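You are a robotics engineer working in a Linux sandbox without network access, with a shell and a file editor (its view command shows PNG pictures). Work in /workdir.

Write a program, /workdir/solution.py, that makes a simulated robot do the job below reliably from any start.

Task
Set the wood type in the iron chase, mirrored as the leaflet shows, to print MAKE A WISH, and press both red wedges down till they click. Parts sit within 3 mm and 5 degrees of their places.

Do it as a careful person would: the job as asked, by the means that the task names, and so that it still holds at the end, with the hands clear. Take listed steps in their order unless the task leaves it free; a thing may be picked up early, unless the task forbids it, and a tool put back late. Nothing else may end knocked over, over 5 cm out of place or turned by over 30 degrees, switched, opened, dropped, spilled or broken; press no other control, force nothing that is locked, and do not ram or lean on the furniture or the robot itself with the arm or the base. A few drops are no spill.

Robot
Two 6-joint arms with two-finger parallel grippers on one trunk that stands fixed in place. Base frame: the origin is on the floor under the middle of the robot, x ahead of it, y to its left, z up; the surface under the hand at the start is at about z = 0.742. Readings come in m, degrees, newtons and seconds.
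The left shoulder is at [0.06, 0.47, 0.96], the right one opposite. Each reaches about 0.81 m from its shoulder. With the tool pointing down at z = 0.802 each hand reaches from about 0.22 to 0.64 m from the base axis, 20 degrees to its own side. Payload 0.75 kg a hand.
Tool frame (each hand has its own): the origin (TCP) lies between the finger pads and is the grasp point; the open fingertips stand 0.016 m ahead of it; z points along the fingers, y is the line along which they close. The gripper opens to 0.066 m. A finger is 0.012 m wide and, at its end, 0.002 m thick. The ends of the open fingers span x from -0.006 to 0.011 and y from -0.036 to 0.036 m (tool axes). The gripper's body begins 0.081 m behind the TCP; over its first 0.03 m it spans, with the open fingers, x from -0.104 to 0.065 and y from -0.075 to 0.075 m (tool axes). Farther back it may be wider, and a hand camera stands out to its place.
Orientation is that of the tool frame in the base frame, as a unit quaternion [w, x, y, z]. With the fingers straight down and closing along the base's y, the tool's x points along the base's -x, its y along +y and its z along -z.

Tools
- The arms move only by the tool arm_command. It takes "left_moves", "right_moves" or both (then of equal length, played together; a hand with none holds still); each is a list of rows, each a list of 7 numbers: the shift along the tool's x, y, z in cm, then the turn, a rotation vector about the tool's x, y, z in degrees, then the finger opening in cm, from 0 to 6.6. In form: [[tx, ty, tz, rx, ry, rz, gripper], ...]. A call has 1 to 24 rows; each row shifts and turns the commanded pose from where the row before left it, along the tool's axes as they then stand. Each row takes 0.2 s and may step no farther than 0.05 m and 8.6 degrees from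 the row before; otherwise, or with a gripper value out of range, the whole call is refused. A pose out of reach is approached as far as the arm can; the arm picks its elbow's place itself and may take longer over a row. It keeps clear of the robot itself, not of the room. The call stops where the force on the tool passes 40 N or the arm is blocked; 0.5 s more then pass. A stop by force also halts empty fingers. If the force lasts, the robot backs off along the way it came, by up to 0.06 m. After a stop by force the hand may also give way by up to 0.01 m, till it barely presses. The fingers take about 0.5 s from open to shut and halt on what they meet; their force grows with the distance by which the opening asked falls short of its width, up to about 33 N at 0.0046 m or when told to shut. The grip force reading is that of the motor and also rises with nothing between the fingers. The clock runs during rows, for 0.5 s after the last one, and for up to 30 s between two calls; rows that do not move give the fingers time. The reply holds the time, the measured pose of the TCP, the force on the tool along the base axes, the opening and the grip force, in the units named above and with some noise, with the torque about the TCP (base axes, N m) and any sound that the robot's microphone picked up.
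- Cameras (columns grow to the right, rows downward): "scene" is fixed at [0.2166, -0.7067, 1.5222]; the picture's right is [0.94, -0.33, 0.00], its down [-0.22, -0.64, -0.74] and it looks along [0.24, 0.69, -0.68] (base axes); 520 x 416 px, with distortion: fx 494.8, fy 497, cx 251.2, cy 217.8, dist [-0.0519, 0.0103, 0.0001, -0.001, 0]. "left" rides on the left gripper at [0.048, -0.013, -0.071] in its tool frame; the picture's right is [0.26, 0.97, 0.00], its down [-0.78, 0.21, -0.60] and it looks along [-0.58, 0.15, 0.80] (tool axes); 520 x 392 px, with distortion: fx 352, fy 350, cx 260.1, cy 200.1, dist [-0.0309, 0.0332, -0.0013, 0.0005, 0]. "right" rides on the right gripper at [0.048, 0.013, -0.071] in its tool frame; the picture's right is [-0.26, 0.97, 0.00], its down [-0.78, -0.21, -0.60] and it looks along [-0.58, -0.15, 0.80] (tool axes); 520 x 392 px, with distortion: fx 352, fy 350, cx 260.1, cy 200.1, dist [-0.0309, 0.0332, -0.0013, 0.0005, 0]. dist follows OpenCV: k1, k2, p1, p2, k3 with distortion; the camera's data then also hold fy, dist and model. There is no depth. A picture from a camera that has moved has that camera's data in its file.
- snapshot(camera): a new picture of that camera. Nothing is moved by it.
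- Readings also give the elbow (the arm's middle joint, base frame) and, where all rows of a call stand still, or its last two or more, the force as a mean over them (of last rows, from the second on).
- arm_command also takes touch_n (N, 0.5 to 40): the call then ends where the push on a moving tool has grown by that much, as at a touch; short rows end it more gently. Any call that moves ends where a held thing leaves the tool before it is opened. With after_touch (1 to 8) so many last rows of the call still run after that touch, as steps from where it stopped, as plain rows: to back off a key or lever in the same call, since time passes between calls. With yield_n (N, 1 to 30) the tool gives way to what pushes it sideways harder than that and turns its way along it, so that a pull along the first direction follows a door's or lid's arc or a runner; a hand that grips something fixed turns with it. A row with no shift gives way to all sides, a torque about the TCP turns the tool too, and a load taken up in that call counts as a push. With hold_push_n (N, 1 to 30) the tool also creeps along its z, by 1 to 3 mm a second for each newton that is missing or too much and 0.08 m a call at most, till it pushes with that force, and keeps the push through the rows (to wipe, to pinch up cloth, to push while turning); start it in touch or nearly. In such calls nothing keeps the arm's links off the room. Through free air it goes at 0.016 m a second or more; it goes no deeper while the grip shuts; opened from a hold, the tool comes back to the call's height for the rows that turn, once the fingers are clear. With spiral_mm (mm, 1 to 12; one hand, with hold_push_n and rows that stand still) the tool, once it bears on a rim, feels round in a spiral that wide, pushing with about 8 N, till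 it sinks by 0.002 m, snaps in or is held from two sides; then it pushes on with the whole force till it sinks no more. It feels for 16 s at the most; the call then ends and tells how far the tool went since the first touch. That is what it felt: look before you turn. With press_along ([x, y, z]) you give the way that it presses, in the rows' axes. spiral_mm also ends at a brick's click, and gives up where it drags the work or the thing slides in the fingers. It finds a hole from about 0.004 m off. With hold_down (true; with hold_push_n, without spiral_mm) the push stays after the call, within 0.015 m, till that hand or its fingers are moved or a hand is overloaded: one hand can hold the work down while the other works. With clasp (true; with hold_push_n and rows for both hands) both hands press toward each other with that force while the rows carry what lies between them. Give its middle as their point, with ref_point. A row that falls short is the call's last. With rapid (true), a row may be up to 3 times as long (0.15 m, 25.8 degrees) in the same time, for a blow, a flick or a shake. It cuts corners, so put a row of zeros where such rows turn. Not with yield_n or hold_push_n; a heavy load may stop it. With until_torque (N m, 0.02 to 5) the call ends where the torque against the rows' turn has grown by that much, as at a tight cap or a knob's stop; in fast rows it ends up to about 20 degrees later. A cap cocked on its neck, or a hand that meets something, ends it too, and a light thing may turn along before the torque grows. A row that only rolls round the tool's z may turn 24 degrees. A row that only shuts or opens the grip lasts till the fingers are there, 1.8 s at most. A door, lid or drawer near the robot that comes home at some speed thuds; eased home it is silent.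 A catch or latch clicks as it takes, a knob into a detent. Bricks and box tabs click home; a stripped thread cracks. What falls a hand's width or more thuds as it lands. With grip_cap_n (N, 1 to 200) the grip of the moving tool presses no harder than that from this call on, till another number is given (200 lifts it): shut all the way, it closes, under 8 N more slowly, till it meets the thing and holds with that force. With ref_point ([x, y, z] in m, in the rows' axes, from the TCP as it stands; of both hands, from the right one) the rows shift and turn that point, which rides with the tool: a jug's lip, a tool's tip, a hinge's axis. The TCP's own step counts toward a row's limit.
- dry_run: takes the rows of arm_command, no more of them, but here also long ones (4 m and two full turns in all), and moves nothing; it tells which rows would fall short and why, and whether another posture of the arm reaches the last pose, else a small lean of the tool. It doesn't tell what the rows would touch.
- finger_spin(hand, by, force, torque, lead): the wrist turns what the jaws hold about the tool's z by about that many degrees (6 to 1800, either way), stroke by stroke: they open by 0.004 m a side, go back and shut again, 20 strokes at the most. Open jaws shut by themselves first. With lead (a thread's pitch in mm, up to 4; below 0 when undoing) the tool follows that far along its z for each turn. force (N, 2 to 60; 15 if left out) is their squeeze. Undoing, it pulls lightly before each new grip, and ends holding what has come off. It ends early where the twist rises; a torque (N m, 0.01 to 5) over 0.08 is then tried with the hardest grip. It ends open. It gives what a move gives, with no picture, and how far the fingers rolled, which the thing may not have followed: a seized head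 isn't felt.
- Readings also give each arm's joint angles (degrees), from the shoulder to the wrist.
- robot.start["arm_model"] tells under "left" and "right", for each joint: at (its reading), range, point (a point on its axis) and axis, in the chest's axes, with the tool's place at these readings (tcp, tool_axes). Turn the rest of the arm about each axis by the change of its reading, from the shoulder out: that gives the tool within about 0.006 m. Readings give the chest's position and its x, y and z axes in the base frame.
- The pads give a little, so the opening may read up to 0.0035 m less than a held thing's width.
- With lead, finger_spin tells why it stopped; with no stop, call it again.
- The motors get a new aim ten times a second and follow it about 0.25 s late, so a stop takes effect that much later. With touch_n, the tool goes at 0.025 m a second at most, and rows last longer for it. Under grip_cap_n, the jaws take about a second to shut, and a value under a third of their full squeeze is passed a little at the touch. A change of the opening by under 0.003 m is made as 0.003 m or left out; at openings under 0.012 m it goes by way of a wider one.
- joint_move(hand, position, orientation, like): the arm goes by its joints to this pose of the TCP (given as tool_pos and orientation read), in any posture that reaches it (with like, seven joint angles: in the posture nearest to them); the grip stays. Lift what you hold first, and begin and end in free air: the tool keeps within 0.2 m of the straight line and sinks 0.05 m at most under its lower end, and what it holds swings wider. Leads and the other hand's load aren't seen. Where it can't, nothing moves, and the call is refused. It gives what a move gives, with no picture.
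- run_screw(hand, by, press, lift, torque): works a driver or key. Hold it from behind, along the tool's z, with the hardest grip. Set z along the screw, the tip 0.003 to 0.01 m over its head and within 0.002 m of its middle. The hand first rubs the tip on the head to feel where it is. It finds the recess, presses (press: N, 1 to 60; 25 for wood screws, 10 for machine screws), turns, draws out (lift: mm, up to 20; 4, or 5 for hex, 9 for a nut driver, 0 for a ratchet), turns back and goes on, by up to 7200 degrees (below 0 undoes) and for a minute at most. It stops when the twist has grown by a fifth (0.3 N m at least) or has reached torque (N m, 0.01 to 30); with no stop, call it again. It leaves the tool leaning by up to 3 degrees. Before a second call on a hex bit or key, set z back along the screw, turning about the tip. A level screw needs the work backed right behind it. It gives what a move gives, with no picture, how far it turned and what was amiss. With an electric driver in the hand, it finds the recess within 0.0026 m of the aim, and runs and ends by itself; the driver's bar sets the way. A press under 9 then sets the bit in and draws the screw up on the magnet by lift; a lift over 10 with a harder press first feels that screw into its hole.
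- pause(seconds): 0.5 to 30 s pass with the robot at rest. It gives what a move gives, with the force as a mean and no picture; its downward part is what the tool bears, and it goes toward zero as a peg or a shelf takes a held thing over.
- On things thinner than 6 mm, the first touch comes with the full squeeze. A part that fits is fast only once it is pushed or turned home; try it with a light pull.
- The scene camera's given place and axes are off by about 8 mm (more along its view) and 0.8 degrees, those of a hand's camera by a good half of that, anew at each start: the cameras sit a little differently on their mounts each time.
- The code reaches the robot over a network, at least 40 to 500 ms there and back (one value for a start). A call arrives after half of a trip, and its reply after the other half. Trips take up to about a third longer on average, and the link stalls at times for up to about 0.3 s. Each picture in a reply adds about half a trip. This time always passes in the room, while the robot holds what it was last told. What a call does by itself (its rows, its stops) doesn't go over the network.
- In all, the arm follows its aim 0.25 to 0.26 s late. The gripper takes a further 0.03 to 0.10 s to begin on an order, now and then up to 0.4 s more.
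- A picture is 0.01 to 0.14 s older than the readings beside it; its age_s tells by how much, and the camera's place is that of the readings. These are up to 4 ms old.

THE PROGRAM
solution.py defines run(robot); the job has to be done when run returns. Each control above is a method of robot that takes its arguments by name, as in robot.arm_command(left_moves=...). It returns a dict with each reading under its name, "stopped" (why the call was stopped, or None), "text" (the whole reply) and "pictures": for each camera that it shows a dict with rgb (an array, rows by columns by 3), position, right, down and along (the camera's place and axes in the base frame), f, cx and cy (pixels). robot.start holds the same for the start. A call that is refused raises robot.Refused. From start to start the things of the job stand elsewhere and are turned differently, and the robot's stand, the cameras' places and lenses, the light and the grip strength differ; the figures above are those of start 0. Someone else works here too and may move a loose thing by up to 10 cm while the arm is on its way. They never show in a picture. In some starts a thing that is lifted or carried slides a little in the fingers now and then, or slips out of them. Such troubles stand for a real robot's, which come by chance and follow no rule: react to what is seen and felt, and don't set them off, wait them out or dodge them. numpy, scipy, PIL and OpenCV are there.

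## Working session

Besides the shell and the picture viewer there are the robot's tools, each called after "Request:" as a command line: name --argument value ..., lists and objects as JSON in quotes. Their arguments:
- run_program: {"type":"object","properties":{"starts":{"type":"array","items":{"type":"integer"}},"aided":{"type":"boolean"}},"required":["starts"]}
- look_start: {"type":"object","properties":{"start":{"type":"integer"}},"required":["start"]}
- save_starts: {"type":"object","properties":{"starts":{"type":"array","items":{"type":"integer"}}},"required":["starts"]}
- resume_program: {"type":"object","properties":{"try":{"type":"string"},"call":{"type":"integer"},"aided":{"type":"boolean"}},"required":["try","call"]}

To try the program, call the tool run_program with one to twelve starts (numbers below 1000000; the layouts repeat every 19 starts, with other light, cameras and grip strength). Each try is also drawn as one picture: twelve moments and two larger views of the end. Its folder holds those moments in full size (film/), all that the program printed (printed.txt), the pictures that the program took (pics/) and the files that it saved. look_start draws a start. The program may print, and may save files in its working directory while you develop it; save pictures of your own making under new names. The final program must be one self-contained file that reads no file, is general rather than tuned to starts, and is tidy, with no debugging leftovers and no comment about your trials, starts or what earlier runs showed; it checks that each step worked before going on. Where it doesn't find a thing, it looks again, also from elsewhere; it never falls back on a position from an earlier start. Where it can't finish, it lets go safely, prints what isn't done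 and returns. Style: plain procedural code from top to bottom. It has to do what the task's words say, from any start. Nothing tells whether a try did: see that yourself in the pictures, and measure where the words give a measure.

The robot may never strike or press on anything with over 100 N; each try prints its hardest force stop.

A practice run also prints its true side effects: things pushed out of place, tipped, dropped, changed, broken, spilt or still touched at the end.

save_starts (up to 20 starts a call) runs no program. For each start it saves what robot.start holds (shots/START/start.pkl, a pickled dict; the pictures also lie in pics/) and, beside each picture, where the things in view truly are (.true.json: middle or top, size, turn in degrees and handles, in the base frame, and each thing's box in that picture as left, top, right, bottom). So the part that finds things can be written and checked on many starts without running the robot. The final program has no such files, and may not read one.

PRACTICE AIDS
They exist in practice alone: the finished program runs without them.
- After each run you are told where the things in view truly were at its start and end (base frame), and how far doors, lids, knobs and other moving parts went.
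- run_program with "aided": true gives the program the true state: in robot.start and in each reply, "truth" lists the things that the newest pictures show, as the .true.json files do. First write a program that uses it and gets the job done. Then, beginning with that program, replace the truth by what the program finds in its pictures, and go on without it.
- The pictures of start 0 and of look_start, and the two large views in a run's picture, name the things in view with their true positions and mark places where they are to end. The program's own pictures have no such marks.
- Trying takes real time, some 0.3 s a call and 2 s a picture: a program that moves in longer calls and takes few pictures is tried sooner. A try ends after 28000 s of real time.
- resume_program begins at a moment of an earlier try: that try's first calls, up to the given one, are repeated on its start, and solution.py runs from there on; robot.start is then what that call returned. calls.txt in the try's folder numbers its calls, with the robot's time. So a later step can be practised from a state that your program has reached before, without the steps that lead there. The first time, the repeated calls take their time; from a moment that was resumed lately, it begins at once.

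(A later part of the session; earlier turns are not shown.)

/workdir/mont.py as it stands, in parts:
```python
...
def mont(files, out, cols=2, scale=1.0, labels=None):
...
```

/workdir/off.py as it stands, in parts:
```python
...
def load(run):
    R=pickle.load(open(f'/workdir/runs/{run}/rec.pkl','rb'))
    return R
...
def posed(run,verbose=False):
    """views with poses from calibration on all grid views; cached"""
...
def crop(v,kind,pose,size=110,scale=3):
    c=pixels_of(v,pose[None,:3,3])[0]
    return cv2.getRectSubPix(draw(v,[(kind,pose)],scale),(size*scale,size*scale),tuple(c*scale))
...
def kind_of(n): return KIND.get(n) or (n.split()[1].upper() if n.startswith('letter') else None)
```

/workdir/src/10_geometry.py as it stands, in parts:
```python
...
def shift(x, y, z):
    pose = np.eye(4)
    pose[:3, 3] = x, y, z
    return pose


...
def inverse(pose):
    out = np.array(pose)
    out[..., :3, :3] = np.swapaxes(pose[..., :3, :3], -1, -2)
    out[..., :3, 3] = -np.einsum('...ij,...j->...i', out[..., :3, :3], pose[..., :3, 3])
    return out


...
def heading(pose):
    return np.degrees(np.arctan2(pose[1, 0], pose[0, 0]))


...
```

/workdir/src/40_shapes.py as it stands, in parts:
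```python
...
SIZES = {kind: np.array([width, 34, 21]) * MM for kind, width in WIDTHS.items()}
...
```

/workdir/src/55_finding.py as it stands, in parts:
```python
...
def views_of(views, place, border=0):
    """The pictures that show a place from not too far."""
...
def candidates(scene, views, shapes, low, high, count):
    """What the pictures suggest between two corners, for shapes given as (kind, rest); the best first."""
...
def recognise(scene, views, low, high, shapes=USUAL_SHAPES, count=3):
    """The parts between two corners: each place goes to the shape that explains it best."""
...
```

```bash
cd /workdir && cat src/60_planning.py exp3.py dev.py build.sh
```

```text
# ---------------------------------------------------------------- room to move

CELL = 2 * MM
MAP_CORNER, MAP_CELLS = np.array([-0.1, -0.9]), (550, 900)
CLUTTER = MAT + 0.068                       # assumed height of whatever lies beyond the work place
TIP = np.array([2.5 * MM, 0, FINGERTIP])    # the middle between the fingertips, in the tool's axes


def height_map(scene, without=None):
    """How high things stand, seen from above, each with a small border."""
    heights = np.full(MAP_CELLS, CLUTTER, np.float32)

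    def paint(points, height):
        hull = cv2.convexHull(np.round((points[:, :2] - MAP_CORNER)[:, ::-1] / CELL * 16).astype(np.int32))
        cv2.fillConvexPoly(heights, hull, float(height), shift=4)

    work = np.r_[corners('chase', scene['chase']), corners('tray', scene['tray'])]
    paint(np.array([(x, y) for x in (MAP_CORNER[0], work[:, 0].max() + 0.04)
                    for y in (work[:, 1].min() - 0.08, work[:, 1].max() + 0.08)]), MAT)
    for part in scene['loose']:
        paint(corners(part['kind'], part['pose'], 0.035), MAT)
    for kind in ('chase', 'tray'):
        paint(corners(kind, scene[kind], MM), MAT + SIZES[kind][2])
    paint(corners('tray', scene['tray'], -9 * MM), MAT + TRAY_FLOOR)
    parts = [(corners(part['kind'], part['pose'], 1.5 * MM), part) for part in scene['loose'] + scene['set']]
    for points, part in sorted(parts, key=lambda pair: pair[0][:, 2].max()):
        if part is not without:
            paint(points, points[:, 2].max())
    return heights


def height_at(heights, points):
    cells = np.round((points[..., :2] - MAP_CORNER) / CELL).astype(int)
    return heights[np.clip(cells[..., 0], 0, MAP_CELLS[0] - 1), np.clip(cells[..., 1], 0, MAP_CELLS[1] - 1)]


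def room_under(heights, poses, opening):
    """How far the hand could still sink from these poses; its body counts 7 mm early."""
    depths = np.array([0, 5, 10, 16, 24, 34, 45, 56]) * MM
    fingers = np.concatenate([finger_points(opening, sign, depths) for sign in (-1, 1)])
    body = np.array([(x, y, z) for x, z in ((-0.104, -0.081), (0.065, -0.081), (0.05, -0.06), (0.034, -0.038))
                     for y in np.linspace(-1, 1, 11) * (0.075 if z < -0.08 else opening / 2 + 0.03)])
    points = apply(poses, np.r_[fingers, body])
    spare = points[..., 2] - height_at(heights, points)
    return np.minimum(spare[..., :len(fingers)].min(-1), spare[..., len(fingers):].min(-1) - 7 * MM)


def height_for(heights, poses, opening, load):
    """How much higher these poses must be to clear everything, with the load's points (tool axes)."""
    spare = room_under(heights, poses, opening).min()
    if load is not None:
        points = apply(poses, load)
        spare = min(spare, (points[..., 2] - height_at(heights, points)).min())
    return 12 * MM - spare


def travel(scene, arm, goal, load=None):
    """Goes up, across and down to the goal, as low as is safe."""
    heights = cv2.dilate(height_map(scene), np.ones((9, 9)))
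    start = tool(arm)
    ends = np.array([lifted(pose, max(0, height_for(heights, pose, arm['opening'], load))) for pose in (start, goal)])
    for _ in range(4):
        path = np.array([tool_at(arm, q) for q in joint_path(arm, ends, 0.012)])
        across = path[np.argmin(np.linalg.norm(path[:, :3, 3] - ends[0, :3, 3], axis=1)):]
        lack = height_for(heights, across, arm['opening'], load)
        if lack < 4 * MM:
            break
        ends[:, 2, 3] = np.maximum(ends[:, 2, 3], ends[:, 2, 3].min() + lack + 3 * MM)
    pace = 0.04 if load is None else 0.03
    return ((ends[0, 2, 3] - start[2, 3] < 3 * MM or move(arm, ends[0], pace=0.02, still=0))
            and move(arm, ends[1], pace=pace)
            and (ends[1, 2, 3] - goal[2, 3] < 1e-6 or move(arm, goal, pace=0.015)))


# ---------------------------------------------------------------- choosing grasps

ROWS = ((0.0285, ('M', 'A', 'K', 'E', 'spacer', 'A', 'wedge')), (-0.0285, ('star', 'W', 'I', 'S', 'H', '!', 'wedge')))
ROW_END = 0.0823                            # from the chase's middle to a channel's end
CHANNEL_DEPTH = 12 * MM
NEVER = 1e3


def slot_pose(scene, row, index):
    middle, kinds = ROWS[row]
    along = ROW_END - sum(SIZES[kind][0] for kind in kinds[:index]) - SIZES[kinds[index]][0] / 2
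    return scene['chase'] @ shift(along, middle, SIZES['chase'][2] / 2 - CHANNEL_DEPTH + SIZES[kinds[index]][2] / 2)


def grasp_at(point, yaw, pitch):
    """The tool's pose in a part's axes, with the fingertips on both sides of the point."""
    return hand_pose(point, yaw, pitch) @ shift(*-TIP)


def setting_grasps(kind):
    """Grasps near the top that leave the fingers clear of the rim and of the last block."""
    width, _, height = SIZES[kind]
    point = (0, 0, height / 2 - 9 * MM) if kind == 'wedge' else (min(0, width / 2 - 9 * MM), 0, height / 2 - 9 * MM)
    return np.array([grasp_at(point, yaw, lean * sign) for yaw, sign in ((180, 1), (0, -1))
                     for lean in range(0, 36, 5)])


MOVING_GRASPS = np.array([rest @ grasp_at((0, 0, 0), yaw, pitch) for rest, yaws in
                          ((UPRIGHT, (0, 90, 180, 270)), (turn('x', 90), (0, 180)))
                          for yaw in yaws for pitch in range(-180, 180, 10)])


def gripped_width(kind, grasp):
    return np.abs(grasp[..., :3, 1]) @ SIZES[kind]


def grasp_costs(arm, heights, kind, places, grasps, plays=(14 * MM, 8 * MM)):
    """What each grasp costs at each place (NEVER where it cannot be), and how wide to open for it."""
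    poses = places[:, None] @ grasps
    widths = np.broadcast_to(gripped_width(kind, grasps), poses.shape[:2])
    costs, openings = np.full(widths.shape, NEVER), widths + plays[0]
    lean = np.degrees(np.arccos(np.clip(-poses[..., 2, 2], -1, 1)))
    usable = (lean < 53) & (np.abs(poses[..., 2, 1]) < 0.15)
    spare = np.zeros(widths.shape)
    spare[usable] = np.minimum(margin(arm, poses[usable]), margin(arm, lifted(poses[usable], 0.04)) + 3)
    camera_low = np.clip(-poses[..., 2, 0], 0, 1)
    for width in np.unique(widths.round(3)):
        for rank, play in enumerate(plays):
            chosen = (spare > 0) & (np.abs(widths - width) < 0.6 * MM) & (costs == NEVER)
            chosen[chosen] = room_under(heights, poses[chosen], width + play) > 1.5 * MM
            costs[chosen] = rank * 0.6 + (lean[chosen] / 50) ** 2 + camera_low[chosen] + 4 / (spare[chosen] + 2)
            openings[chosen] = width + play
    return costs, openings


def free_spots(scene, heights, near):
    """Level places with room around them where a part can change hands, the nearest first."""
    x, y = np.meshgrid(np.arange(-0.17, 0.06, 0.02), np.arange(-0.44, 0.02, 0.02))
    spots = np.c_[x.ravel(), y.ravel(), np.zeros(x.size)] + scene['chase'][:3, 3]
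    spots[:, 2] = ground_under(scene, spots)
    around = np.array([(x, y, 0) for x in np.arange(-6, 7) for y in np.arange(-6, 7) if np.hypot(x, y) < 6.5]) * 6 * MM
    steps = np.abs(height_at(heights, spots[:, None] + around) - spots[:, 2:])
    spots = spots[steps.max(1) < MM]
    chosen = []
    for spot in spots[np.argsort(np.linalg.norm(spots[:, :2] - near, axis=1))]:
        if all(np.linalg.norm(spot - other) > 0.045 for other in chosen):
            chosen.append(spot)
    return chosen[:10]


def plan(scene, part, slot):
    """The first move on the cheapest way of a part to its slot, or None."""
    kind, left, heights = part['kind'], scene['arms']['left'], height_map(scene, without=part)
    upright = part['pose'][2, 2] > 0.9 or (kind == 'spacer' and part['pose'][2, 2] < -0.9)
    places = [part['pose']] + [shift(*spot + UP * half_height(kind, rest)) @ turn('z', yaw) @ rest
                               for spot in free_spots(scene, heights, np.array([0.32, 0.02]))
                               for rest in (RESTS[:1] if upright else RESTS) for yaw in range(0, 360, 30)]
    places = np.array(places)
    direct = setting_grasps(kind)
    at_slot = grasp_costs(left, cv2.min(heights, CLUTTER * (heights >= CLUTTER).astype(np.float32) + 0),
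                          kind, slot[None], direct, plays=(0,))[0][0]
    direct = np.concatenate([twin @ direct for twin in twins(kind)])
    setting, set_openings = grasp_costs(left, heights, kind, places, direct)
    setting += np.tile(at_slot, len(twins(kind))) + distances(places, slot)[:, None]
    arms = list(scene['arms'].values())
    moving, openings = (np.concatenate(x, 1) for x in
                        zip(*(grasp_costs(arm, heights, kind, places, MOVING_GRASPS) for arm in arms)))
    unsteady = 0.5 * (np.abs(places[:, 2, 2]) < 0.9) + distances(places, part['pose'])
    remaining = setting.min(1)
    for _ in range(3):
        onward = moving[1:] + (remaining + unsteady)[1:, None]
        via = moving + onward.min(0, initial=NEVER) + 2
        remaining = np.minimum(remaining, via.min(1))
    if remaining[0] >= NEVER:
        return None
    if setting[0].min() <= via[0].min():
        k = np.argmin(setting[0])
        twin = twins(kind)[k // len(at_slot)]
        return {'arm': left, 'grasp': direct[k], 'opening': set_openings[0, k], 'to': slot @ inverse(twin),
                'final': True, 'cost': remaining[0]}
    k = np.argmin(via[0])
    return {'arm': arms[k // len(MOVING_GRASPS)], 'grasp': MOVING_GRASPS[k % len(MOVING_GRASPS)],
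            'opening': openings[0, k], 'to': places[1 + np.argmin(onward[:, k])], 'final': False,
            'cost': remaining[0]}


def distances(places, pose):
    return 2 * np.linalg.norm(places[:, :2, 3] - pose[:2, 3], axis=1)
TOURS={'left':[((0.42,0.13,0.97),20,35,5),((0.32,0.02,0.99),10,25,10),((0.46,0.03,0.96),50,40,10),((0.38,0.02,0.97),90,25,-15),((0.53,0.07,0.98),120,40,5),
 ((0.55,0.29,0.87),120,-10,5),((0.42,0.34,0.97),40,40,15),((0.55,0.17,0.94),-10,-10,5),((0.42,0.31,0.98),-170,40,0),((0.47,0.0,0.94),170,35,10),((0.32,0.15,0.9),-90,30,0)],
 'right':[((0.32,-0.02,0.91),-30,40,-5),((0.52,-0.06,0.91),-90,25,0),((0.31,-0.15,0.92),-90,35,15),((0.35,-0.27,0.97),-20,30,5),((0.46,-0.32,0.99),-30,30,-10),((0.51,-0.14,0.92),30,-10,-5),
 ((0.37,-0.18,0.88),90,-10,5),((0.27,-0.08,0.93),120,35,-5),((0.35,-0.11,0.96),140,35,-10),((0.42,-0.04,0.95),160,40,10),((0.52,-0.03,0.94),-160,35,5),((0.3,-0.36,0.99),100,25,0),((0.4,-0.36,0.98),30,25,0)]}
def run(robot):
    arms={s:make_arm(robot,s) for s in('left','right')}
    sg={'left':1,'right':-1}
    def park(a): move(a,hand_pose((0.30,0.40*sg[a['side']],0.95),0))
    park(arms['right'])
    for s,a in arms.items():
        S=[]
        for p,y,pi,ro in TOURS[s]:
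            goal=hand_pose(p,y,pi,ro)
            if margin(a,goal)<0: note('skip',p);continue
            move(a,goal);e=change(goal,tool(a));v=look(a);o=pose_on_grid(v)
            if o is None: note('nogrid');continue
            d=change(v['pose'],o[0]);S.append((v['q'],o[0],np.linalg.inv(np.linalg.cholesky(o[1]))));r=calibrate(a,S)
            note(s,'err',e[:3]*1000,'innov',d[:3]*1000,np.degrees(d[3:]),r[-1].round(1))
        note(a['offsets'],change(a['given mount'],a['mount'])[:3]*1000,a['lag'].T)
        rng=np.random.default_rng(1)
        for i in range(6):
            while 1:
                goal=hand_pose((rng.uniform(0.3,0.55),rng.uniform(0,0.35)*sg[s],0.85),rng.uniform(-120,120),rng.uniform(-20,25))
                if margin(a,goal)>3: break
            out=[]
            for j in range(3): move(a,goal);out.append(change(goal,tool(a))[:3]*1000)
            goal=lifted(goal,-0.012);move(a,goal,pace=0.006);out.append(change(goal,tool(a))[:3]*1000)
            note('servo',*out)
        park(a)

# ---- development recorder
import pickle as _pickle, time as _time, traceback as _tb
np.set_printoptions(precision=2,suppress=True,linewidth=170)
REC={'calls':[],'notes':[]}
_log=open('log.txt','w')
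def note(*a):
    print(f"[{len(REC['calls'])}]",*a,file=_log,flush=True)
def keep(tag,x): REC['notes'].append((len(REC['calls']),tag,x))
def _strip(r):
    r=dict(r)
    if 'pictures' in r: r['pictures']={c:{k:v for k,v in p.items() if k!='rgb'} for c,p in r['pictures'].items()}
    return r
class _Rec:
    def __init__(s,r): s._r=r;s.start=r.start;s.Refused=r.Refused;REC['start']=_strip(r.start)
    def __getattr__(s,n):
        def f(**k):
            try: r=getattr(s._r,n)(**k)
            except s._r.Refused as e:
                note('REFUSED',n,e);raise
            REC['calls'].append((n,k,_strip(r)))
            ex=[l for l in r['text'].split('\n') if not l.startswith(('left_','right_','t:','chest','left joints','right joints','taken'))]
            if r['stopped'] or ex: note('   >>',n,r['stopped'],ex)
            return r
        return f
_run=run
def run(robot):
    t=_time.time();c=_time.process_time()
    try: _run(_Rec(robot))
    except Exception:
        note(_tb.format_exc());raise
    finally:
        note('real',round(_time.time()-t),'cpu',round(_time.process_time()-c))
        _pickle.dump(REC,open('rec.pkl','wb'))
#!/bin/bash
cd /workdir; cat src/*.py $1 dev.py > solution.py; python3 -m py_compile solution.py && echo built
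```

```bash
cd /workdir && cat off.py tplan.py layouts.py tour.py mont.py
```

```text
# offline helpers
import pickle,glob,sys,time,os
for _f in sorted(glob.glob('/workdir/src/*.py')): exec(compile(open(_f).read(),_f,'exec'))
from mont import mont
np.set_printoptions(precision=2,suppress=True,linewidth=170)
def note(*a): print(*a)
def keep(*a): pass
def bgr(a): return np.ascontiguousarray(a[...,::-1])
def rgb_of(run,n,c,R=None):
    R=R or load(run)
    if n==0: return cv2.imread(f'/workdir/runs/{run}/pics/000_{c}.png')[...,::-1].copy()
    fs=sorted([f for f in glob.glob(f'/workdir/runs/{run}/pics/*.png') if not os.path.basename(f).startswith('000_')],key=lambda f:int(os.path.basename(f).split('_')[0]))
    k=sum(len(x[2].get('pictures',{})) for x in R['calls'][:n-1])
    assert fs[k].endswith(c+'.png'),(fs[k],c)
    return cv2.imread(fs[k])[...,::-1].copy()
def load(run):
    R=pickle.load(open(f'/workdir/runs/{run}/rec.pkl','rb'))
    return R
def views(run,tag='view'):
    R=load(run);out=[]
    for n,t,v in R['notes']:
        if t==tag:
            v=dict(v);v['n']=n;v['rgb']=rgb_of(run,n,v['side'],R);out.append(v)
    return out
class Fake: pass
def arms_of(R):
    r=Fake();r.start=R['start'];return {s:make_arm(r,s) for s in('left','right')}
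def aims_of(R):
    A=arms_of(R);out=[]
    for n,(name,k,r) in enumerate(R['calls'],1):
        if name!='arm_command': continue
        for s,a in A.items():
            if s+'_moves' in k:
                qs=[]
                for w in k[s+'_moves']:
                    a['aim']=a['aim']@twist(np.r_[np.array(w[:3])/100,np.radians(w[3:6])]);qs.append(backward(a,a['aim']))
                q=backward(a,read_pose(r,s));out.append((n,s,np.array(qs),a['q'],q,r));a['q']=q
    return out
def posed(run,verbose=False):
    """views with poses from calibration on all grid views; cached"""
    f=f'/workdir/runs/{run}/posed.pkl'
    if os.path.exists(f) and not verbose: return pickle.load(open(f,'rb'))
    R=load(run);A=arms_of(R);V=views(run)
    for s,a in A.items():
        S=[]
        if s=='right': a['base']=shift(*change(shift(*A['left']['shoulder']),A['left']['base']@shift(*A['left']['shoulder']))[:3]*[1,1,0])
        for v in V:
            if v['side']!=s: continue
            place_view(a,v);o=pose_on_grid(v);v['grid']=o
            if o is None:
                if verbose: print(s,v['n'],'nogrid')
                continue
            d=change(v['pose'],o[0]);S.append((v['q'],o[0],np.linalg.inv(np.linalg.cholesky(o[1]))))
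            r=calibrate(a,S)
            if verbose: print(s,v['n'],d[:3]*1000,np.degrees(d[3:]),np.sqrt(np.diag(o[1]))[:3]*1000,r[-1].round(1))
        for v in V:
            if v['side']==s: place_view(a,v)
        if verbose: print(s,'base',(apply(a['base'],a['shoulder'][None])[0]-a['shoulder'])*1000,a['offsets'])
        a.pop('robot')
    out=(V,A,R['start'].get('truth'))
    pickle.dump(out,open(f,'wb'));return out
def rect(v,pose,w,h,res):
    """picture of plane z=0 of pose; x right, y up"""
    X,Y=np.meshgrid(np.arange(-w/2,w/2,res)+res/2,-(np.arange(-h/2,h/2,res)+res/2))
    P=apply(pose,np.c_[X.ravel(),Y.ravel(),0*X.ravel()])
    u=pixels_of(v,P).astype(np.float32).reshape(*X.shape,2)
    return cv2.remap(v['rgb'],u[...,0],u[...,1],cv2.INTER_CUBIC)
def draw(v,items,scale=2,im=None):
    im=cv2.resize(bgr(v['rgb']),None,fx=scale,fy=scale,interpolation=cv2.INTER_CUBIC) if im is None else im
    for kind,pose in items:
        p=edge_contrast(v,edges_of(kind,top_axis(pose)),pose)[1]
        for u in p: cv2.circle(im,tuple(np.round(((u+0.5)*scale-0.5)*16).astype(int)),8,(255,255,0),-1,cv2.LINE_AA,4)
    return im
def crop(v,kind,pose,size=110,scale=3):
    c=pixels_of(v,pose[None,:3,3])[0]
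    return cv2.getRectSubPix(draw(v,[(kind,pose)],scale),(size*scale,size*scale),tuple(c*scale))
KIND={'blank spacer block':'spacer','star block':'star','exclamation mark block':'!','red wedge':'wedge','iron chase':'chase','type tray':'tray'}
def kind_of(n): return KIND.get(n) or (n.split()[1].upper() if n.startswith('letter') else None)
exec(open('off.py').read());exec(open('layouts.py').read())
A=arms_of(load('005_start0'));rng=np.random.default_rng(int(sys.argv[1]))
def scene_of(T):
    c=[t for t in T if 'chase' in t['name']][0]['centre']
    sc={'arms':A,'chase':shift(*c)@turn('z',-90),'tray':shift(c[0]-0.02,c[1]-0.3,0.75)@turn('z',-90),'set':[],'loose':[]}
    for t in T:
        k=kind_of(t['name'])
        if k in WIDTHS: sc['loose'].append({'kind':k,'pose':shift(*t['centre'][:2],t['foot_top_z'][0]+0.0105)@turn('z',t['yaw'])})
        if k=='wedge': sc['loose'].append({'kind':k,'pose':shift(*t['centre'])@turn('z',t['yaw']+90*rng.integers(4))@RESTS[1]})
    return sc
ORDER=[(r,i) for r in(0,1) for i in range(6)]+[(0,6),(1,6)]
def pitch_of(T): return round(np.degrees(np.arcsin(T[2,0])))
for s in map(int,sys.argv[2:]):
    sc=scene_of(LAY[s]);out=[];t0=time.time();n=0
    for r,i in ORDER:
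        k=ROWS[r][1][i];slot=slot_pose(sc,r,i);txt=k[:2]+':'
        for it in range(5):
            P=[(plan(sc,p,slot),p) for p in sc['loose'] if p['kind']==k];P=[x for x in P if x[0]]
            if not P: txt+='FAIL';p=[p for p in sc['loose'] if p['kind']==k][0];st=None;break
            st,p=min(P,key=lambda x:x[0]['cost']);n+=1
            txt+=f"{st['arm']['side'][0]}{pitch_of(p['pose']@st['grasp'])}"+('' if st['opening']-gripped_width(k,st['grasp'])>0.01 else 't')+('*' if st['cost']>9 else '')
            if st['final']: break
            p['pose']=st['to']
        sc['loose']=[x for x in sc['loose'] if x is not p];sc['set'].append({'kind':k,'pose':slot});out.append(txt)
    print(s,n,round(time.time()-t0),*out)
import json,glob
LAY={}
for s in range(19):
    T=[]
    for f in glob.glob(f'/workdir/shots/{s}/pics/*.true.json'):
        j=json.load(open(f));j=j if isinstance(j,list) else j.get('things',j)
        for t in j:
            if not any(u['name']==t['name'] and u.get('centre')==t.get('centre') for u in T): T.append(t)
    if not any('chase' in t['name'] for t in T):
        c=[t for t in T if 'excl' in t['name']][0]['centre']
        T.append({'name':'iron chase','centre':[round(c[0]-0.045,3),round(c[1]+0.269,3),0.75],'yaw':-90.})
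    LAY[s]=T
exec(open('off.py').read())
V,A,T=posed('005_start0');A=arms_of(load('005_start0'))
rng=np.random.default_rng(0)
side=sys.argv[1];a=A[side];k={'left':1,'right':-1}[side]
v0=[v for v in V if v['side']==side][0];L=layers_of(v0);free=np.isfinite(L[...,0])
px=np.array([(x,y) for x in range(8,520,12) for y in range(8,392,12) if free[y,x]],float);ray=rays(v0,px);ra=rays(v0,px+[1,0]);rb=rays(v0,px+[0,1])
CH=[(0.474,0.185),(0.524,0.285),(0.424,0.235),(0.474,0.135),(0.524,0.185),(0.474,0.285)]
def ismat(p,c):
    x,y=p[:,0]-c[0],p[:,1]-c[1]
    m=(x>-0.205)&(x<0.27)&(y>-0.47)&(y<0.45)
    m&=~((abs(x)<0.07)&(abs(y)<0.107));m&=~((abs(x+0.02)<0.118)&(abs(y+0.3)<0.178))
    m&=~((y>0.19)&(x>-0.2)&(x<0.1));m&=~(np.hypot(x-0.24,y+0.37)<0.13);m&=~(np.hypot(x-0.19,y-0.25)<0.09)
    return m
def jac(q,f):
    set_calibration(a,np.zeros(17));P=f(q);J=[]
    for e in np.eye(17):
        set_calibration(a,e*1e-5);J.append(change(P,f(q))/1e-5)
    set_calibration(a,np.zeros(17));return np.array(J).T
G=np.array([(x,y,0.77) for x in np.arange(0.23,0.601,0.02) for y in (np.arange(-0.41,0.04,0.02) if k<0 else np.arange(-0.06,0.38,0.02))])
C=[]
while len(C)<900:
    p=(round(rng.uniform(0.26,0.56),2),round(rng.uniform(-0.38,0.08) if k<0 else rng.uniform(0,0.36),2),round(rng.uniform(0.87,1.02),2))
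    yaw,pi,ro=int(rng.integers(-18,18)*10),int(rng.integers(-2,9)*5),int(rng.integers(-3,4)*5)
    H=hand_pose(p,yaw,pi,ro)
    if margin(a,H)<10: continue
    q=joints_for(a,H);cam=H@a['mount'];S=on_level(cam,ray,MAT);J=jac(q,lambda q:tool_at(a,q)@a['mount']);infos=[]
    pix=np.maximum(np.abs(on_level(cam,ra,MAT)-S),np.abs(on_level(cam,rb,MAT)-S))[:,:2]
    D=np.stack([(on_level(nudge(cam,e*1e-5),ray,MAT)-S)[:,:2]/1e-5/pix for e in np.eye(6)],-1)
    for c in CH:
        m=ismat(S,c)&(np.linalg.norm(S-cam[:3,3],axis=1)<0.36)
        if m.sum()<110: infos.append(np.zeros((17,17)));continue
        d=D[m].reshape(-1,6);cov=np.linalg.inv(d.T@d*0.3)+np.diag(spread(0.0002,0.04)**2);infos.append(J.T@np.linalg.inv(cov)@J)
    vv=dict(v0,pose=cam);u=pixels_of(vv,G);d=np.linalg.norm(G-cam[:3,3],axis=1);st=(cam[2,3]-0.77)/d
    ok=cv2.erode(free.astype(np.uint8),np.ones((35,35)),borderValue=0)[np.clip(u[:,1],0,391).astype(int),np.clip(u[:,0],0,519).astype(int)]>0
    ok&=(apply(inverse(cam),G)[:,2]>0.1)&(st>0.78)&(d<0.38)
    C.append((p,yaw,pi,ro,q,np.array(infos),ok))
test=[hand_pose((x,y*k,0.78),yaw*k,pi) for x,y in((0.33,0.0),(0.47,0.2),(0.4,0.3)) for yaw in(90,0,-90) for pi in(-20,20)]
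Jt=np.concatenate([jac(joints_for(a,H),lambda q:tool_at(a,q))[:3] for H in test if margin(a,H)>0]);M=Jt.T@Jt/len(Jt)
P0=np.diag(1/(CALIBRATION_SPREAD*1.3)**2)
def score(S):
    I=P0+sum(C[i][5] for i in S);err=np.sqrt(np.einsum('ij,kji->k',M,np.linalg.inv(I)))*1000
    cov=sum(C[i][6].astype(int) for i in S)
    return np.sqrt((err**2).mean())+3*(cov<1).mean()+1*(cov<2).mean()+0.3*(cov<3).mean(),err,cov
S=[];N=int(sys.argv[2])
for n in range(N): S.append(min(range(len(C)),key=lambda i:score(S+[i])[0]))
for r in range(2):
    for n in range(N): S[n]=min(range(len(C)),key=lambda i:score(S[:n]+[i]+S[n+1:])[0]+10*(i in S[:n]+S[n+1:]))
s,err,cov=score(S);print(side,err,[(cov<i).mean().round(2) for i in(1,2,3)])
S.sort(key=lambda i:C[i][4][5])
for i in S: print(C[i][:4],C[i][4].round(0),(np.abs(C[i][5]).sum((1,2))>0).sum())
import sys, cv2, numpy as np
def mont(files, out, cols=2, scale=1.0, labels=None):
    ims=[cv2.imread(f) if isinstance(f,str) else f for f in files]
    ims=[cv2.resize(i,None,fx=scale,fy=scale,interpolation=cv2.INTER_CUBIC) if scale!=1 else i.copy() for i in ims]
    h=max(i.shape[0] for i in ims); w=max(i.shape[1] for i in ims)
    rows=(len(ims)+cols-1)//cols
    M=np.zeros((rows*h,cols*w,3),np.uint8)
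    for k,i in enumerate(ims):
        if labels: cv2.putText(i,str(labels[k]),(3,14),0,0.5,(0,255,255),1)
        M[k//cols*h:k//cols*h+i.shape[0],k%cols*w:k%cols*w+i.shape[1]]=i
    cv2.imwrite(out,M)
if __name__=='__main__':
    mont(sys.argv[4:],sys.argv[1],int(sys.argv[2]),float(sys.argv[3]),[f.split('/')[-1] for f in sys.argv[4:]])
```

View /workdir/start0/pics/000_scene.png

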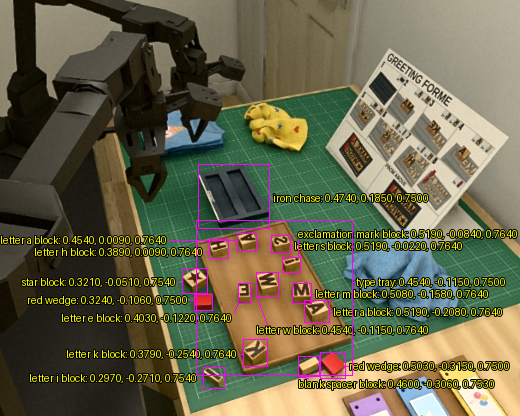

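```bash
cd /workdir && cat t.py; cat t2.py; ls runs/007_start0 runs/007_start0/pics | head -60; python3 - <<'E'
import json
j=json.load(open('/workdir/shots/0/pics/000_scene.true.json'))
j=j if isinstance(j,list) else j.get('things',j)
for t in j: print({k:v for k,v in t.items() if k!='box'})
E
```

```text
exec(open('off.py').read())
for s in sys.argv[1:]:
  V,A,T=posed(f'007_start{s}');sc={};t0=time.time()
  for k,mid in(('chase',(0.45,0.2)),('tray',(0.45,-0.08))):
    C=candidates({},[v for v in V if k=='tray' or v['side']=='left'],[k],np.array(mid),0.3);sc[k]=C[0][2]
    print(s,k,[round(float(c[0]),2) for c in C],C[0][2][:2,3]*1000+[14,15],round(heading(C[0][2]),2),round(time.time()-t0,1))
  C=candidates(sc,V,list(WIDTHS),np.array([0.42,-0.08]),0.32)+candidates(sc,V,['wedge'],np.array([0.42,-0.08]),0.32,LYING)
  print('time',time.time()-t0)
  for k in list(WIDTHS)+['wedge']:
    out=[]
    for c in [c for c in C if c[1]==k][:8 if k=='wedge' else 4]:
        t=min([t for t in T if kind_of(t['name']) in SIZES],key=lambda t:np.linalg.norm(np.array(t['centre'][:2])-c[2][:2,3]-[0.014,0.015]))
        d=np.linalg.norm(np.array(t['centre'][:2])-c[2][:2,3]-[0.014,0.015])*1000
        out.append(f"{c[0]:.2f}{'*' if kind_of(t['name'])==k and d<1.5 else '('+kind_of(t['name'])[:2]+'%.0f)'%d}")
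    print('  ',k,*out,end=';')
  print()
src=open('t.py').read()
exec(src[:src.index('big=[')])
raw=[]
for s in(0,5,9,12,15,16):
  R=load(f'007_start{s}');A=arms_of(R)
  raw+=[(A[x[0]],x[5]) for n,t,x in R['notes'] if t=='lag']
big=[d for d in D if np.abs(d['want']).max()>8];desc=[d for d in D if 0.8<d['want'][1]<3 and np.abs(d['want']).max()<4]
small=[d for d in D if np.abs(d['want']).max()<0.8]
for back in(0.08,0.12,0.16,0.2):
  for d,(a,q) in zip(D,raw):
    P=forward(a,q);g=d['J'][2]+np.cross(d['J'][3:].T,-back*P[:3,2])[:,2];d['T'][:,1]=g;d['T'][:,3]=g*d['T'][:,2]
  for cols in([2,4,5,6,7,8,9,10,14,17,18,22],[2,5,7,9,11,14,17,18,22]):
    c=fitm(big+desc*3,cols);print(back,c.ravel()[cols],'big',err(big,c).std(0),'desc',err(desc,c).mean(0),err(desc,c).std(0))
runs/007_start0:
calls.txt
film
film.png
log.txt
pics
posed.pkl
printed.txt
rec.pkl
solution.py

runs/007_start0/pics:
000_left.json
000_left.png
000_right.json
000_right.png
000_scene.json
000_scene.png
006_left.json
006_left.png
008_left.json
008_left.png
010_left.json
010_left.png
013_left.json
013_left.png
015_left.json
015_left.png
018_left.json
018_left.png
020_left.json
020_left.png
023_left.json
023_left.png
026_left.json
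026_left.png
028_left.json
028_left.png
031_left.json
031_left.png
065_right.json
065_right.png
068_right.json
068_right.png
070_right.json
070_right.png
073_right.json
073_right.png
075_right.json
075_right.png
078_right.json
078_right.png
080_right.json
080_right.png
082_right.json
082_right.png
085_right.json
085_right.png
087_right.json
087_right.png
{'name': 'letter m block', 'centre': [0.508, -0.158, 0.764], 'size': [0.033, 0.034, 0.023], 'yaw': -17.0, 'tilt': 0, 'foot_top_z': [0.752, 0.775]}
{'name': 'letter a block', 'centre': [0.454, 0.009, 0.764], 'size': [0.027, 0.034, 0.023], 'yaw': 91.0, 'tilt': 0, 'foot_top_z': [0.752, 0.775]}
{'name': 'letter k block', 'centre': [0.379, -0.254, 0.764], 'size': [0.026, 0.034, 0.023], 'yaw': -69.0, 'tilt': 0, 'foot_top_z': [0.752, 0.775]}
{'name': 'letter e block', 'centre': [0.403, -0.122, 0.764], 'size': [0.022, 0.034, 0.023], 'yaw': -15.0, 'tilt': 0, 'foot_top_z': [0.752, 0.775]}
{'name': 'blank spacer block', 'centre': [0.46, -0.306, 0.753], 'size': [0.013, 0.034, 0.021], 'yaw': 98.0, 'tilt': 0, 'foot_top_z': [0.742, 0.763]}
{'name': 'letter a block', 'centre': [0.519, -0.208, 0.764], 'size': [0.027, 0.034, 0.023], 'yaw': -85.0, 'tilt': 0, 'foot_top_z': [0.752, 0.775]}
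{'name': 'star block', 'centre': [0.321, -0.051, 0.754], 'size': [0.036, 0.034, 0.023], 'yaw': 21.0, 'tilt': 0, 'foot_top_z': [0.742, 0.765]}
{'name': 'letter w block', 'centre': [0.454, -0.115, 0.764], 'size': [0.037, 0.034, 0.023], 'yaw': -95.0, 'tilt': 0, 'foot_top_z': [0.752, 0.775]}
{'name': 'letter i block', 'centre': [0.297, -0.271, 0.754], 'size': [0.012, 0.034, 0.023], 'yaw': -146.0, 'tilt': 0, 'foot_top_z': [0.742, 0.765]}
{'name': 'letter s block', 'centre': [0.519, -0.022, 0.764], 'size': [0.024, 0.034, 0.023], 'yaw': -91.0, 'tilt': 0, 'foot_top_z': [0.752, 0.775]}
{'name': 'letter h block', 'centre': [0.389, 0.009, 0.764], 'size': [0.025, 0.034, 0.023], 'yaw': -90.0, 'tilt': 0, 'foot_top_z': [0.752, 0.775]}
{'name': 'exclamation mark block', 'centre': [0.519, -0.084, 0.764], 'size': [0.014, 0.034, 0.023], 'yaw': 92.0, 'tilt': 0, 'foot_top_z': [0.752, 0.775]}
{'name': 'red wedge', 'centre': [0.324, -0.106, 0.75], 'size': [0.016, 0.033, 0.03], 'yaw': 74.0, 'tilt': 90, 'foot_top_z': [0.742, 0.758]}
{'name': 'red wedge', 'centre': [0.503, -0.315, 0.75], 'size': [0.016, 0.033, 0.03], 'yaw': -90.0, 'tilt': 92, 'foot_top_z': [0.74, 0.76]}
{'name': 'iron chase', 'centre': [0.474, 0.185, 0.75], 'size': [0.193, 0.12, 0.016], 'yaw': -90.0, 'tilt': 0, 'foot_top_z': [0.742, 0.758]}
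{'name': 'type tray', 'centre': [0.454, -0.115, 0.75], 'size': [0.33, 0.21, 0.016], 'yaw': -90.0, 'tilt': 0, 'foot_top_z': [0.742, 0.758]}
```

```bash
cd /workdir && cat > t.py <<'E'
exec(open('off.py').read())
for s in sys.argv[1:]:
  V,A,T=posed(f'007_start{s}');sc={};t0=time.time()
  for k,lo,hi in(('chase',(0.25,-0.05),(0.7,0.45)),('tray',(0.2,-0.45),(0.7,0.2))):
    C=candidates({},[v for v in V if k=='tray' or v['side']=='left'],[(k,UPRIGHT)],lo,hi,2);sc[k]=C[0]['pose']
    print(s,k,[round(float(c['support']),2) for c in C],sc[k][:2,3]*1000+[14,15],round(heading(sc[k]),2),round(time.time()-t0,1),end=' | ')
  c=sc['chase'][:2,3]
  P=recognise(sc,V,c+(-0.26,-0.58),c+(0.14,0.0))
  print('time',round(time.time()-t0))
  off=np.array([t for t in T if 'chase' in t['name']][0]['centre'][:2])-c if any('chase' in t['name'] for t in T) else np.array([0.014,0.015])
  for p in P:
        t=min([t for t in T if kind_of(t['name']) in SIZES],key=lambda t:np.linalg.norm(np.array(t['centre'][:2])-p['pose'][:2,3]-off))
        d=np.linalg.norm(np.array(t['centre'][:2])-p['pose'][:2,3]-off)*1000
        print(f"{p['kind']}:{p['support']:.2f}{'' if kind_of(t['name'])==p['kind'] and d<1.5 else '(!'+kind_of(t['name'])[:2]+'%.0f)'%d}",end=' ')
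  print(len(P))
E
(python3 t.py 0 5 9 > /tmp/a.txt &  python3 t.py 12 15 16 > /tmp/b.txt; wait); cat /tmp/a.txt /tmp/b.txt
```

```text
0 chase [0.43, 0.31, 0.3, 0.2] [473.84 185.18] -90.01 0.6 | 0 tray [0.57, 0.2] [ 453.74 -115.09] 89.91 1.3 | time 12
star:0.76 I:0.71 spacer:0.71 A:0.70 S:0.69 H:0.67 wedge:0.66 !:0.66 K:0.64 E:0.60 W:0.59 M:0.56 12
5 chase [0.49, 0.33, 0.32, 0.22] [523.89 185.04] -89.99 0.4 | 5 tray [0.57, 0.17] [ 504.31 -115.18] 90.0 1.0 | time 11
spacer:0.79 E:0.72 S:0.71 W:0.71 A:0.69 !:0.69 H:0.68 star:0.66 A:0.65 I:0.63 K:0.63 M:0.56 12
9 chase [0.47, 0.33, 0.29, 0.19] [473.89 234.92] -90.02 0.5 | 9 tray [0.56, 0.16] [454.02 -65.17] 89.99 1.1 | time 11
spacer:0.82 star:0.76 S:0.76 !:0.74 K:0.73 E:0.72 A:0.72 A:0.71 W:0.67 I:0.66 wedge:0.64 H:0.63 M:0.62 13
12 chase [0.49, 0.35, 0.28, 0.21] [473.93 234.99] -90.01 0.6 | 12 tray [0.6, 0.12] [454.08 -64.97] 90.01 1.2 | time 12
spacer:0.81 I:0.78 star:0.75 S:0.74 !:0.72 A:0.70 E:0.70 A:0.69 H:0.68 W:0.68 M:0.63 K:0.61 wedge:0.57 13
15 chase [0.46, 0.35, 0.29, 0.2] [473.82 185.3 ] -89.99 0.5 | 15 tray [0.59, 0.2] [ 453.94 -114.98] 89.99 1.1 | time 11
spacer:0.81 star:0.72 I:0.70 S:0.70 A:0.67 W:0.66 A:0.65 H:0.65 !:0.64 E:0.63 K:0.60 M:0.55 wedge:0.39 wedge:0.34 14
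16 chase [0.58, 0.44, 0.3, 0.19] [473.92 335.25] -89.97 0.4 | 16 tray [0.49, 0.14] [454.11  34.86] 89.97 1.0 | time 11
E:0.74 spacer:0.74 K:0.72 star:0.72 S:0.71 A:0.71 W:0.71 !:0.69 A:0.69 wedge:0.67 M:0.64 H:0.62 I:0.62 13
```

```bash
cd /workdir && cat > t3.py <<'E'
exec(open('off.py').read())
ims=[]
for s in sys.argv[1:]:
  V,A,T=posed(f'007_start{s}');sc={};t0=time.time()
  for k,lo,hi in(('chase',(0.25,-0.05),(0.7,0.45)),('tray',(0.2,-0.45),(0.7,0.2))):
    C=candidates({},[v for v in V if k=='tray' or v['side']=='left'],[(k,UPRIGHT)],lo,hi,2);sc[k]=C[0]['pose']
  c=sc['chase'][:2,3];off=np.array([t for t in T if 'chase' in t['name']][0]['centre'][:2])-c
  C=candidates(sc,V,[('wedge',RESTS[1])],c+(-0.26,-0.58),c+(0.14,0.0),4)
  for t in T:
    if 'wedge' in t['name']:
      p=np.array(t['centre'])-np.r_[off,0];print(s,t['centre'],t['yaw'],t['tilt'],t['foot_top_z'],[(round(float(x['support']),2),round(heading(x['pose']@inverse(RESTS[1]))),(np.linalg.norm(x['pose'][:3,3]-p)*1000).round(1)) for x in C if np.linalg.norm(x['pose'][:3,3]-p)<0.02])
      near=views_of(V,p);b=[x for x in C if np.linalg.norm(x['pose'][:3,3]-p)<0.02]
      near.sort(key=lambda v:np.linalg.norm(v['pose'][:3,3]-p))
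      for v in (near*6)[:6]: ims.append(crop(v,'wedge',b[0]['pose'] if b else shift(*p)@RESTS[1],70,3))
mont(ims,'v/a.png',6)
E
python3 t3.py 0 5 9 15
```

```text
0 [0.324, -0.106, 0.75] 74.0 90 [0.742, 0.758] [(0.5, -106, np.float64(1.0)), (0.47, 74, np.float64(1.1)), (0.19, 164, np.float64(1.2)), (0.19, -16, np.float64(1.0))]
0 [0.503, -0.315, 0.75] -90.0 92 [0.74, 0.76] [(0.66, -163, np.float64(0.6)), (0.62, 17, np.float64(0.6)), (0.36, 106, np.float64(2.6)), (0.33, -75, np.float64(2.2))]Traceback (most recent call last):
  File "/workdir/t3.py", line 7, in <module>
    c=sc['chase'][:2,3];off=np.array([t for t in T if 'chase' in t['name']][0]['centre'][:2])-c
                                     ~~~~~~~~~~~~~~~~~~~~~~~~~~~~~~~~~~~~~~^^^
IndexError: list index out of range
```

View /workdir/v/a.png

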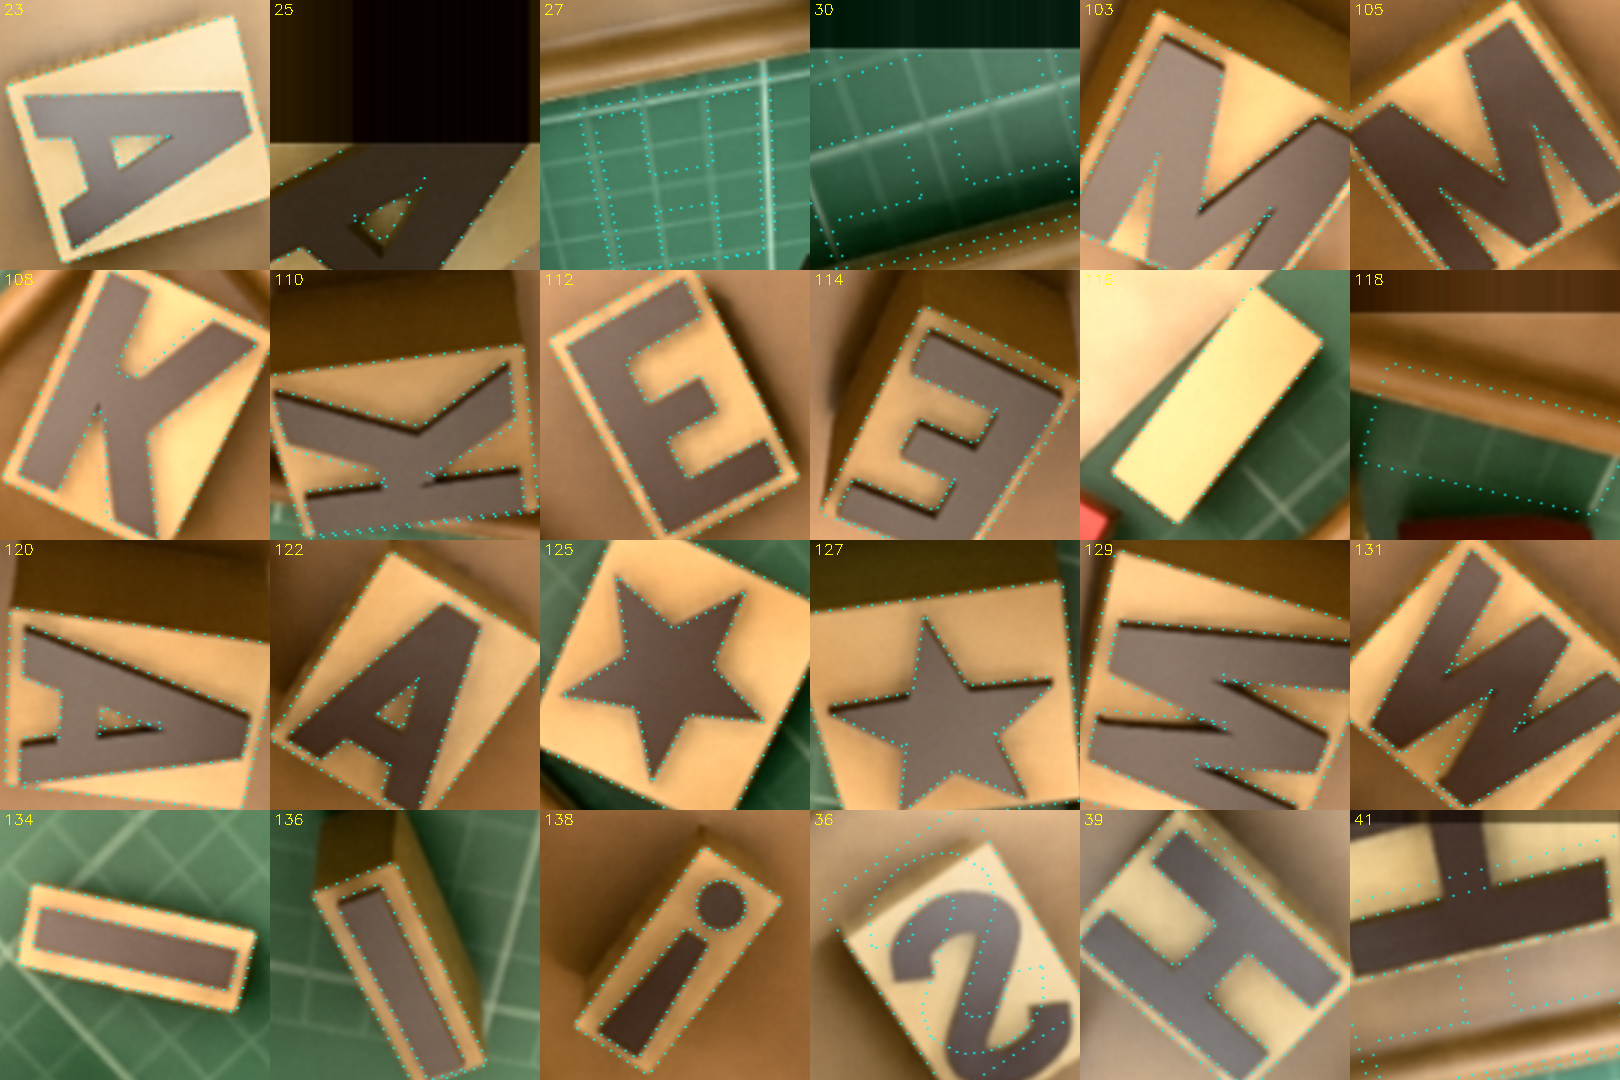

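```bash
cd /workdir && sed -i "s/off=np.array(\[t for t in T if 'chase' in t\['name'\]\]\[0\]\['centre'\]\[:2\])-c/off=np.array([0.014,0.015])/" t3.py && python3 t3.py 0 5 9 15
```

```text
0 [0.324, -0.106, 0.75] 74.0 90 [0.742, 0.758] [(0.5, -106, np.float64(1.0)), (0.47, 74, np.float64(1.0)), (0.19, 164, np.float64(1.1)), (0.19, -16, np.float64(0.8))]
0 [0.503, -0.315, 0.75] -90.0 92 [0.74, 0.76] [(0.66, -163, np.float64(0.5)), (0.62, 17, np.float64(0.6)), (0.36, 106, np.float64(2.6)), (0.33, -75, np.float64(2.2))]
5 [0.451, -0.162, 0.76] 85.0 90 [0.752, 0.768] []
5 [0.515, -0.19, 0.76] -58.0 90 [0.752, 0.768] []
9 [0.463, -0.168, 0.76] 151.0 90 [0.752, 0.768] []
9 [0.401, -0.25, 0.75] -111.0 90 [0.742, 0.758] [(0.64, 68, np.float64(1.0)), (0.56, -112, np.float64(1.7)), (0.36, 155, np.float64(1.7)), (0.35, -25, np.float64(1.2))]
15 [0.312, -0.152, 0.75] 155.0 90 [0.742, 0.758] [(0.39, -25, np.float64(0.8)), (0.37, 155, np.float64(1.1)), (0.17, -118, np.float64(1.0)), (0.15, 63, np.float64(1.5))]
15 [0.321, -0.074, 0.75] -47.0 90 [0.742, 0.758] [(0.34, -47, np.float64(1.6)), (0.32, 133, np.float64(1.1)), (0.12, -134, np.float64(0.6)), (0.11, 44, np.float64(1.3))]
```

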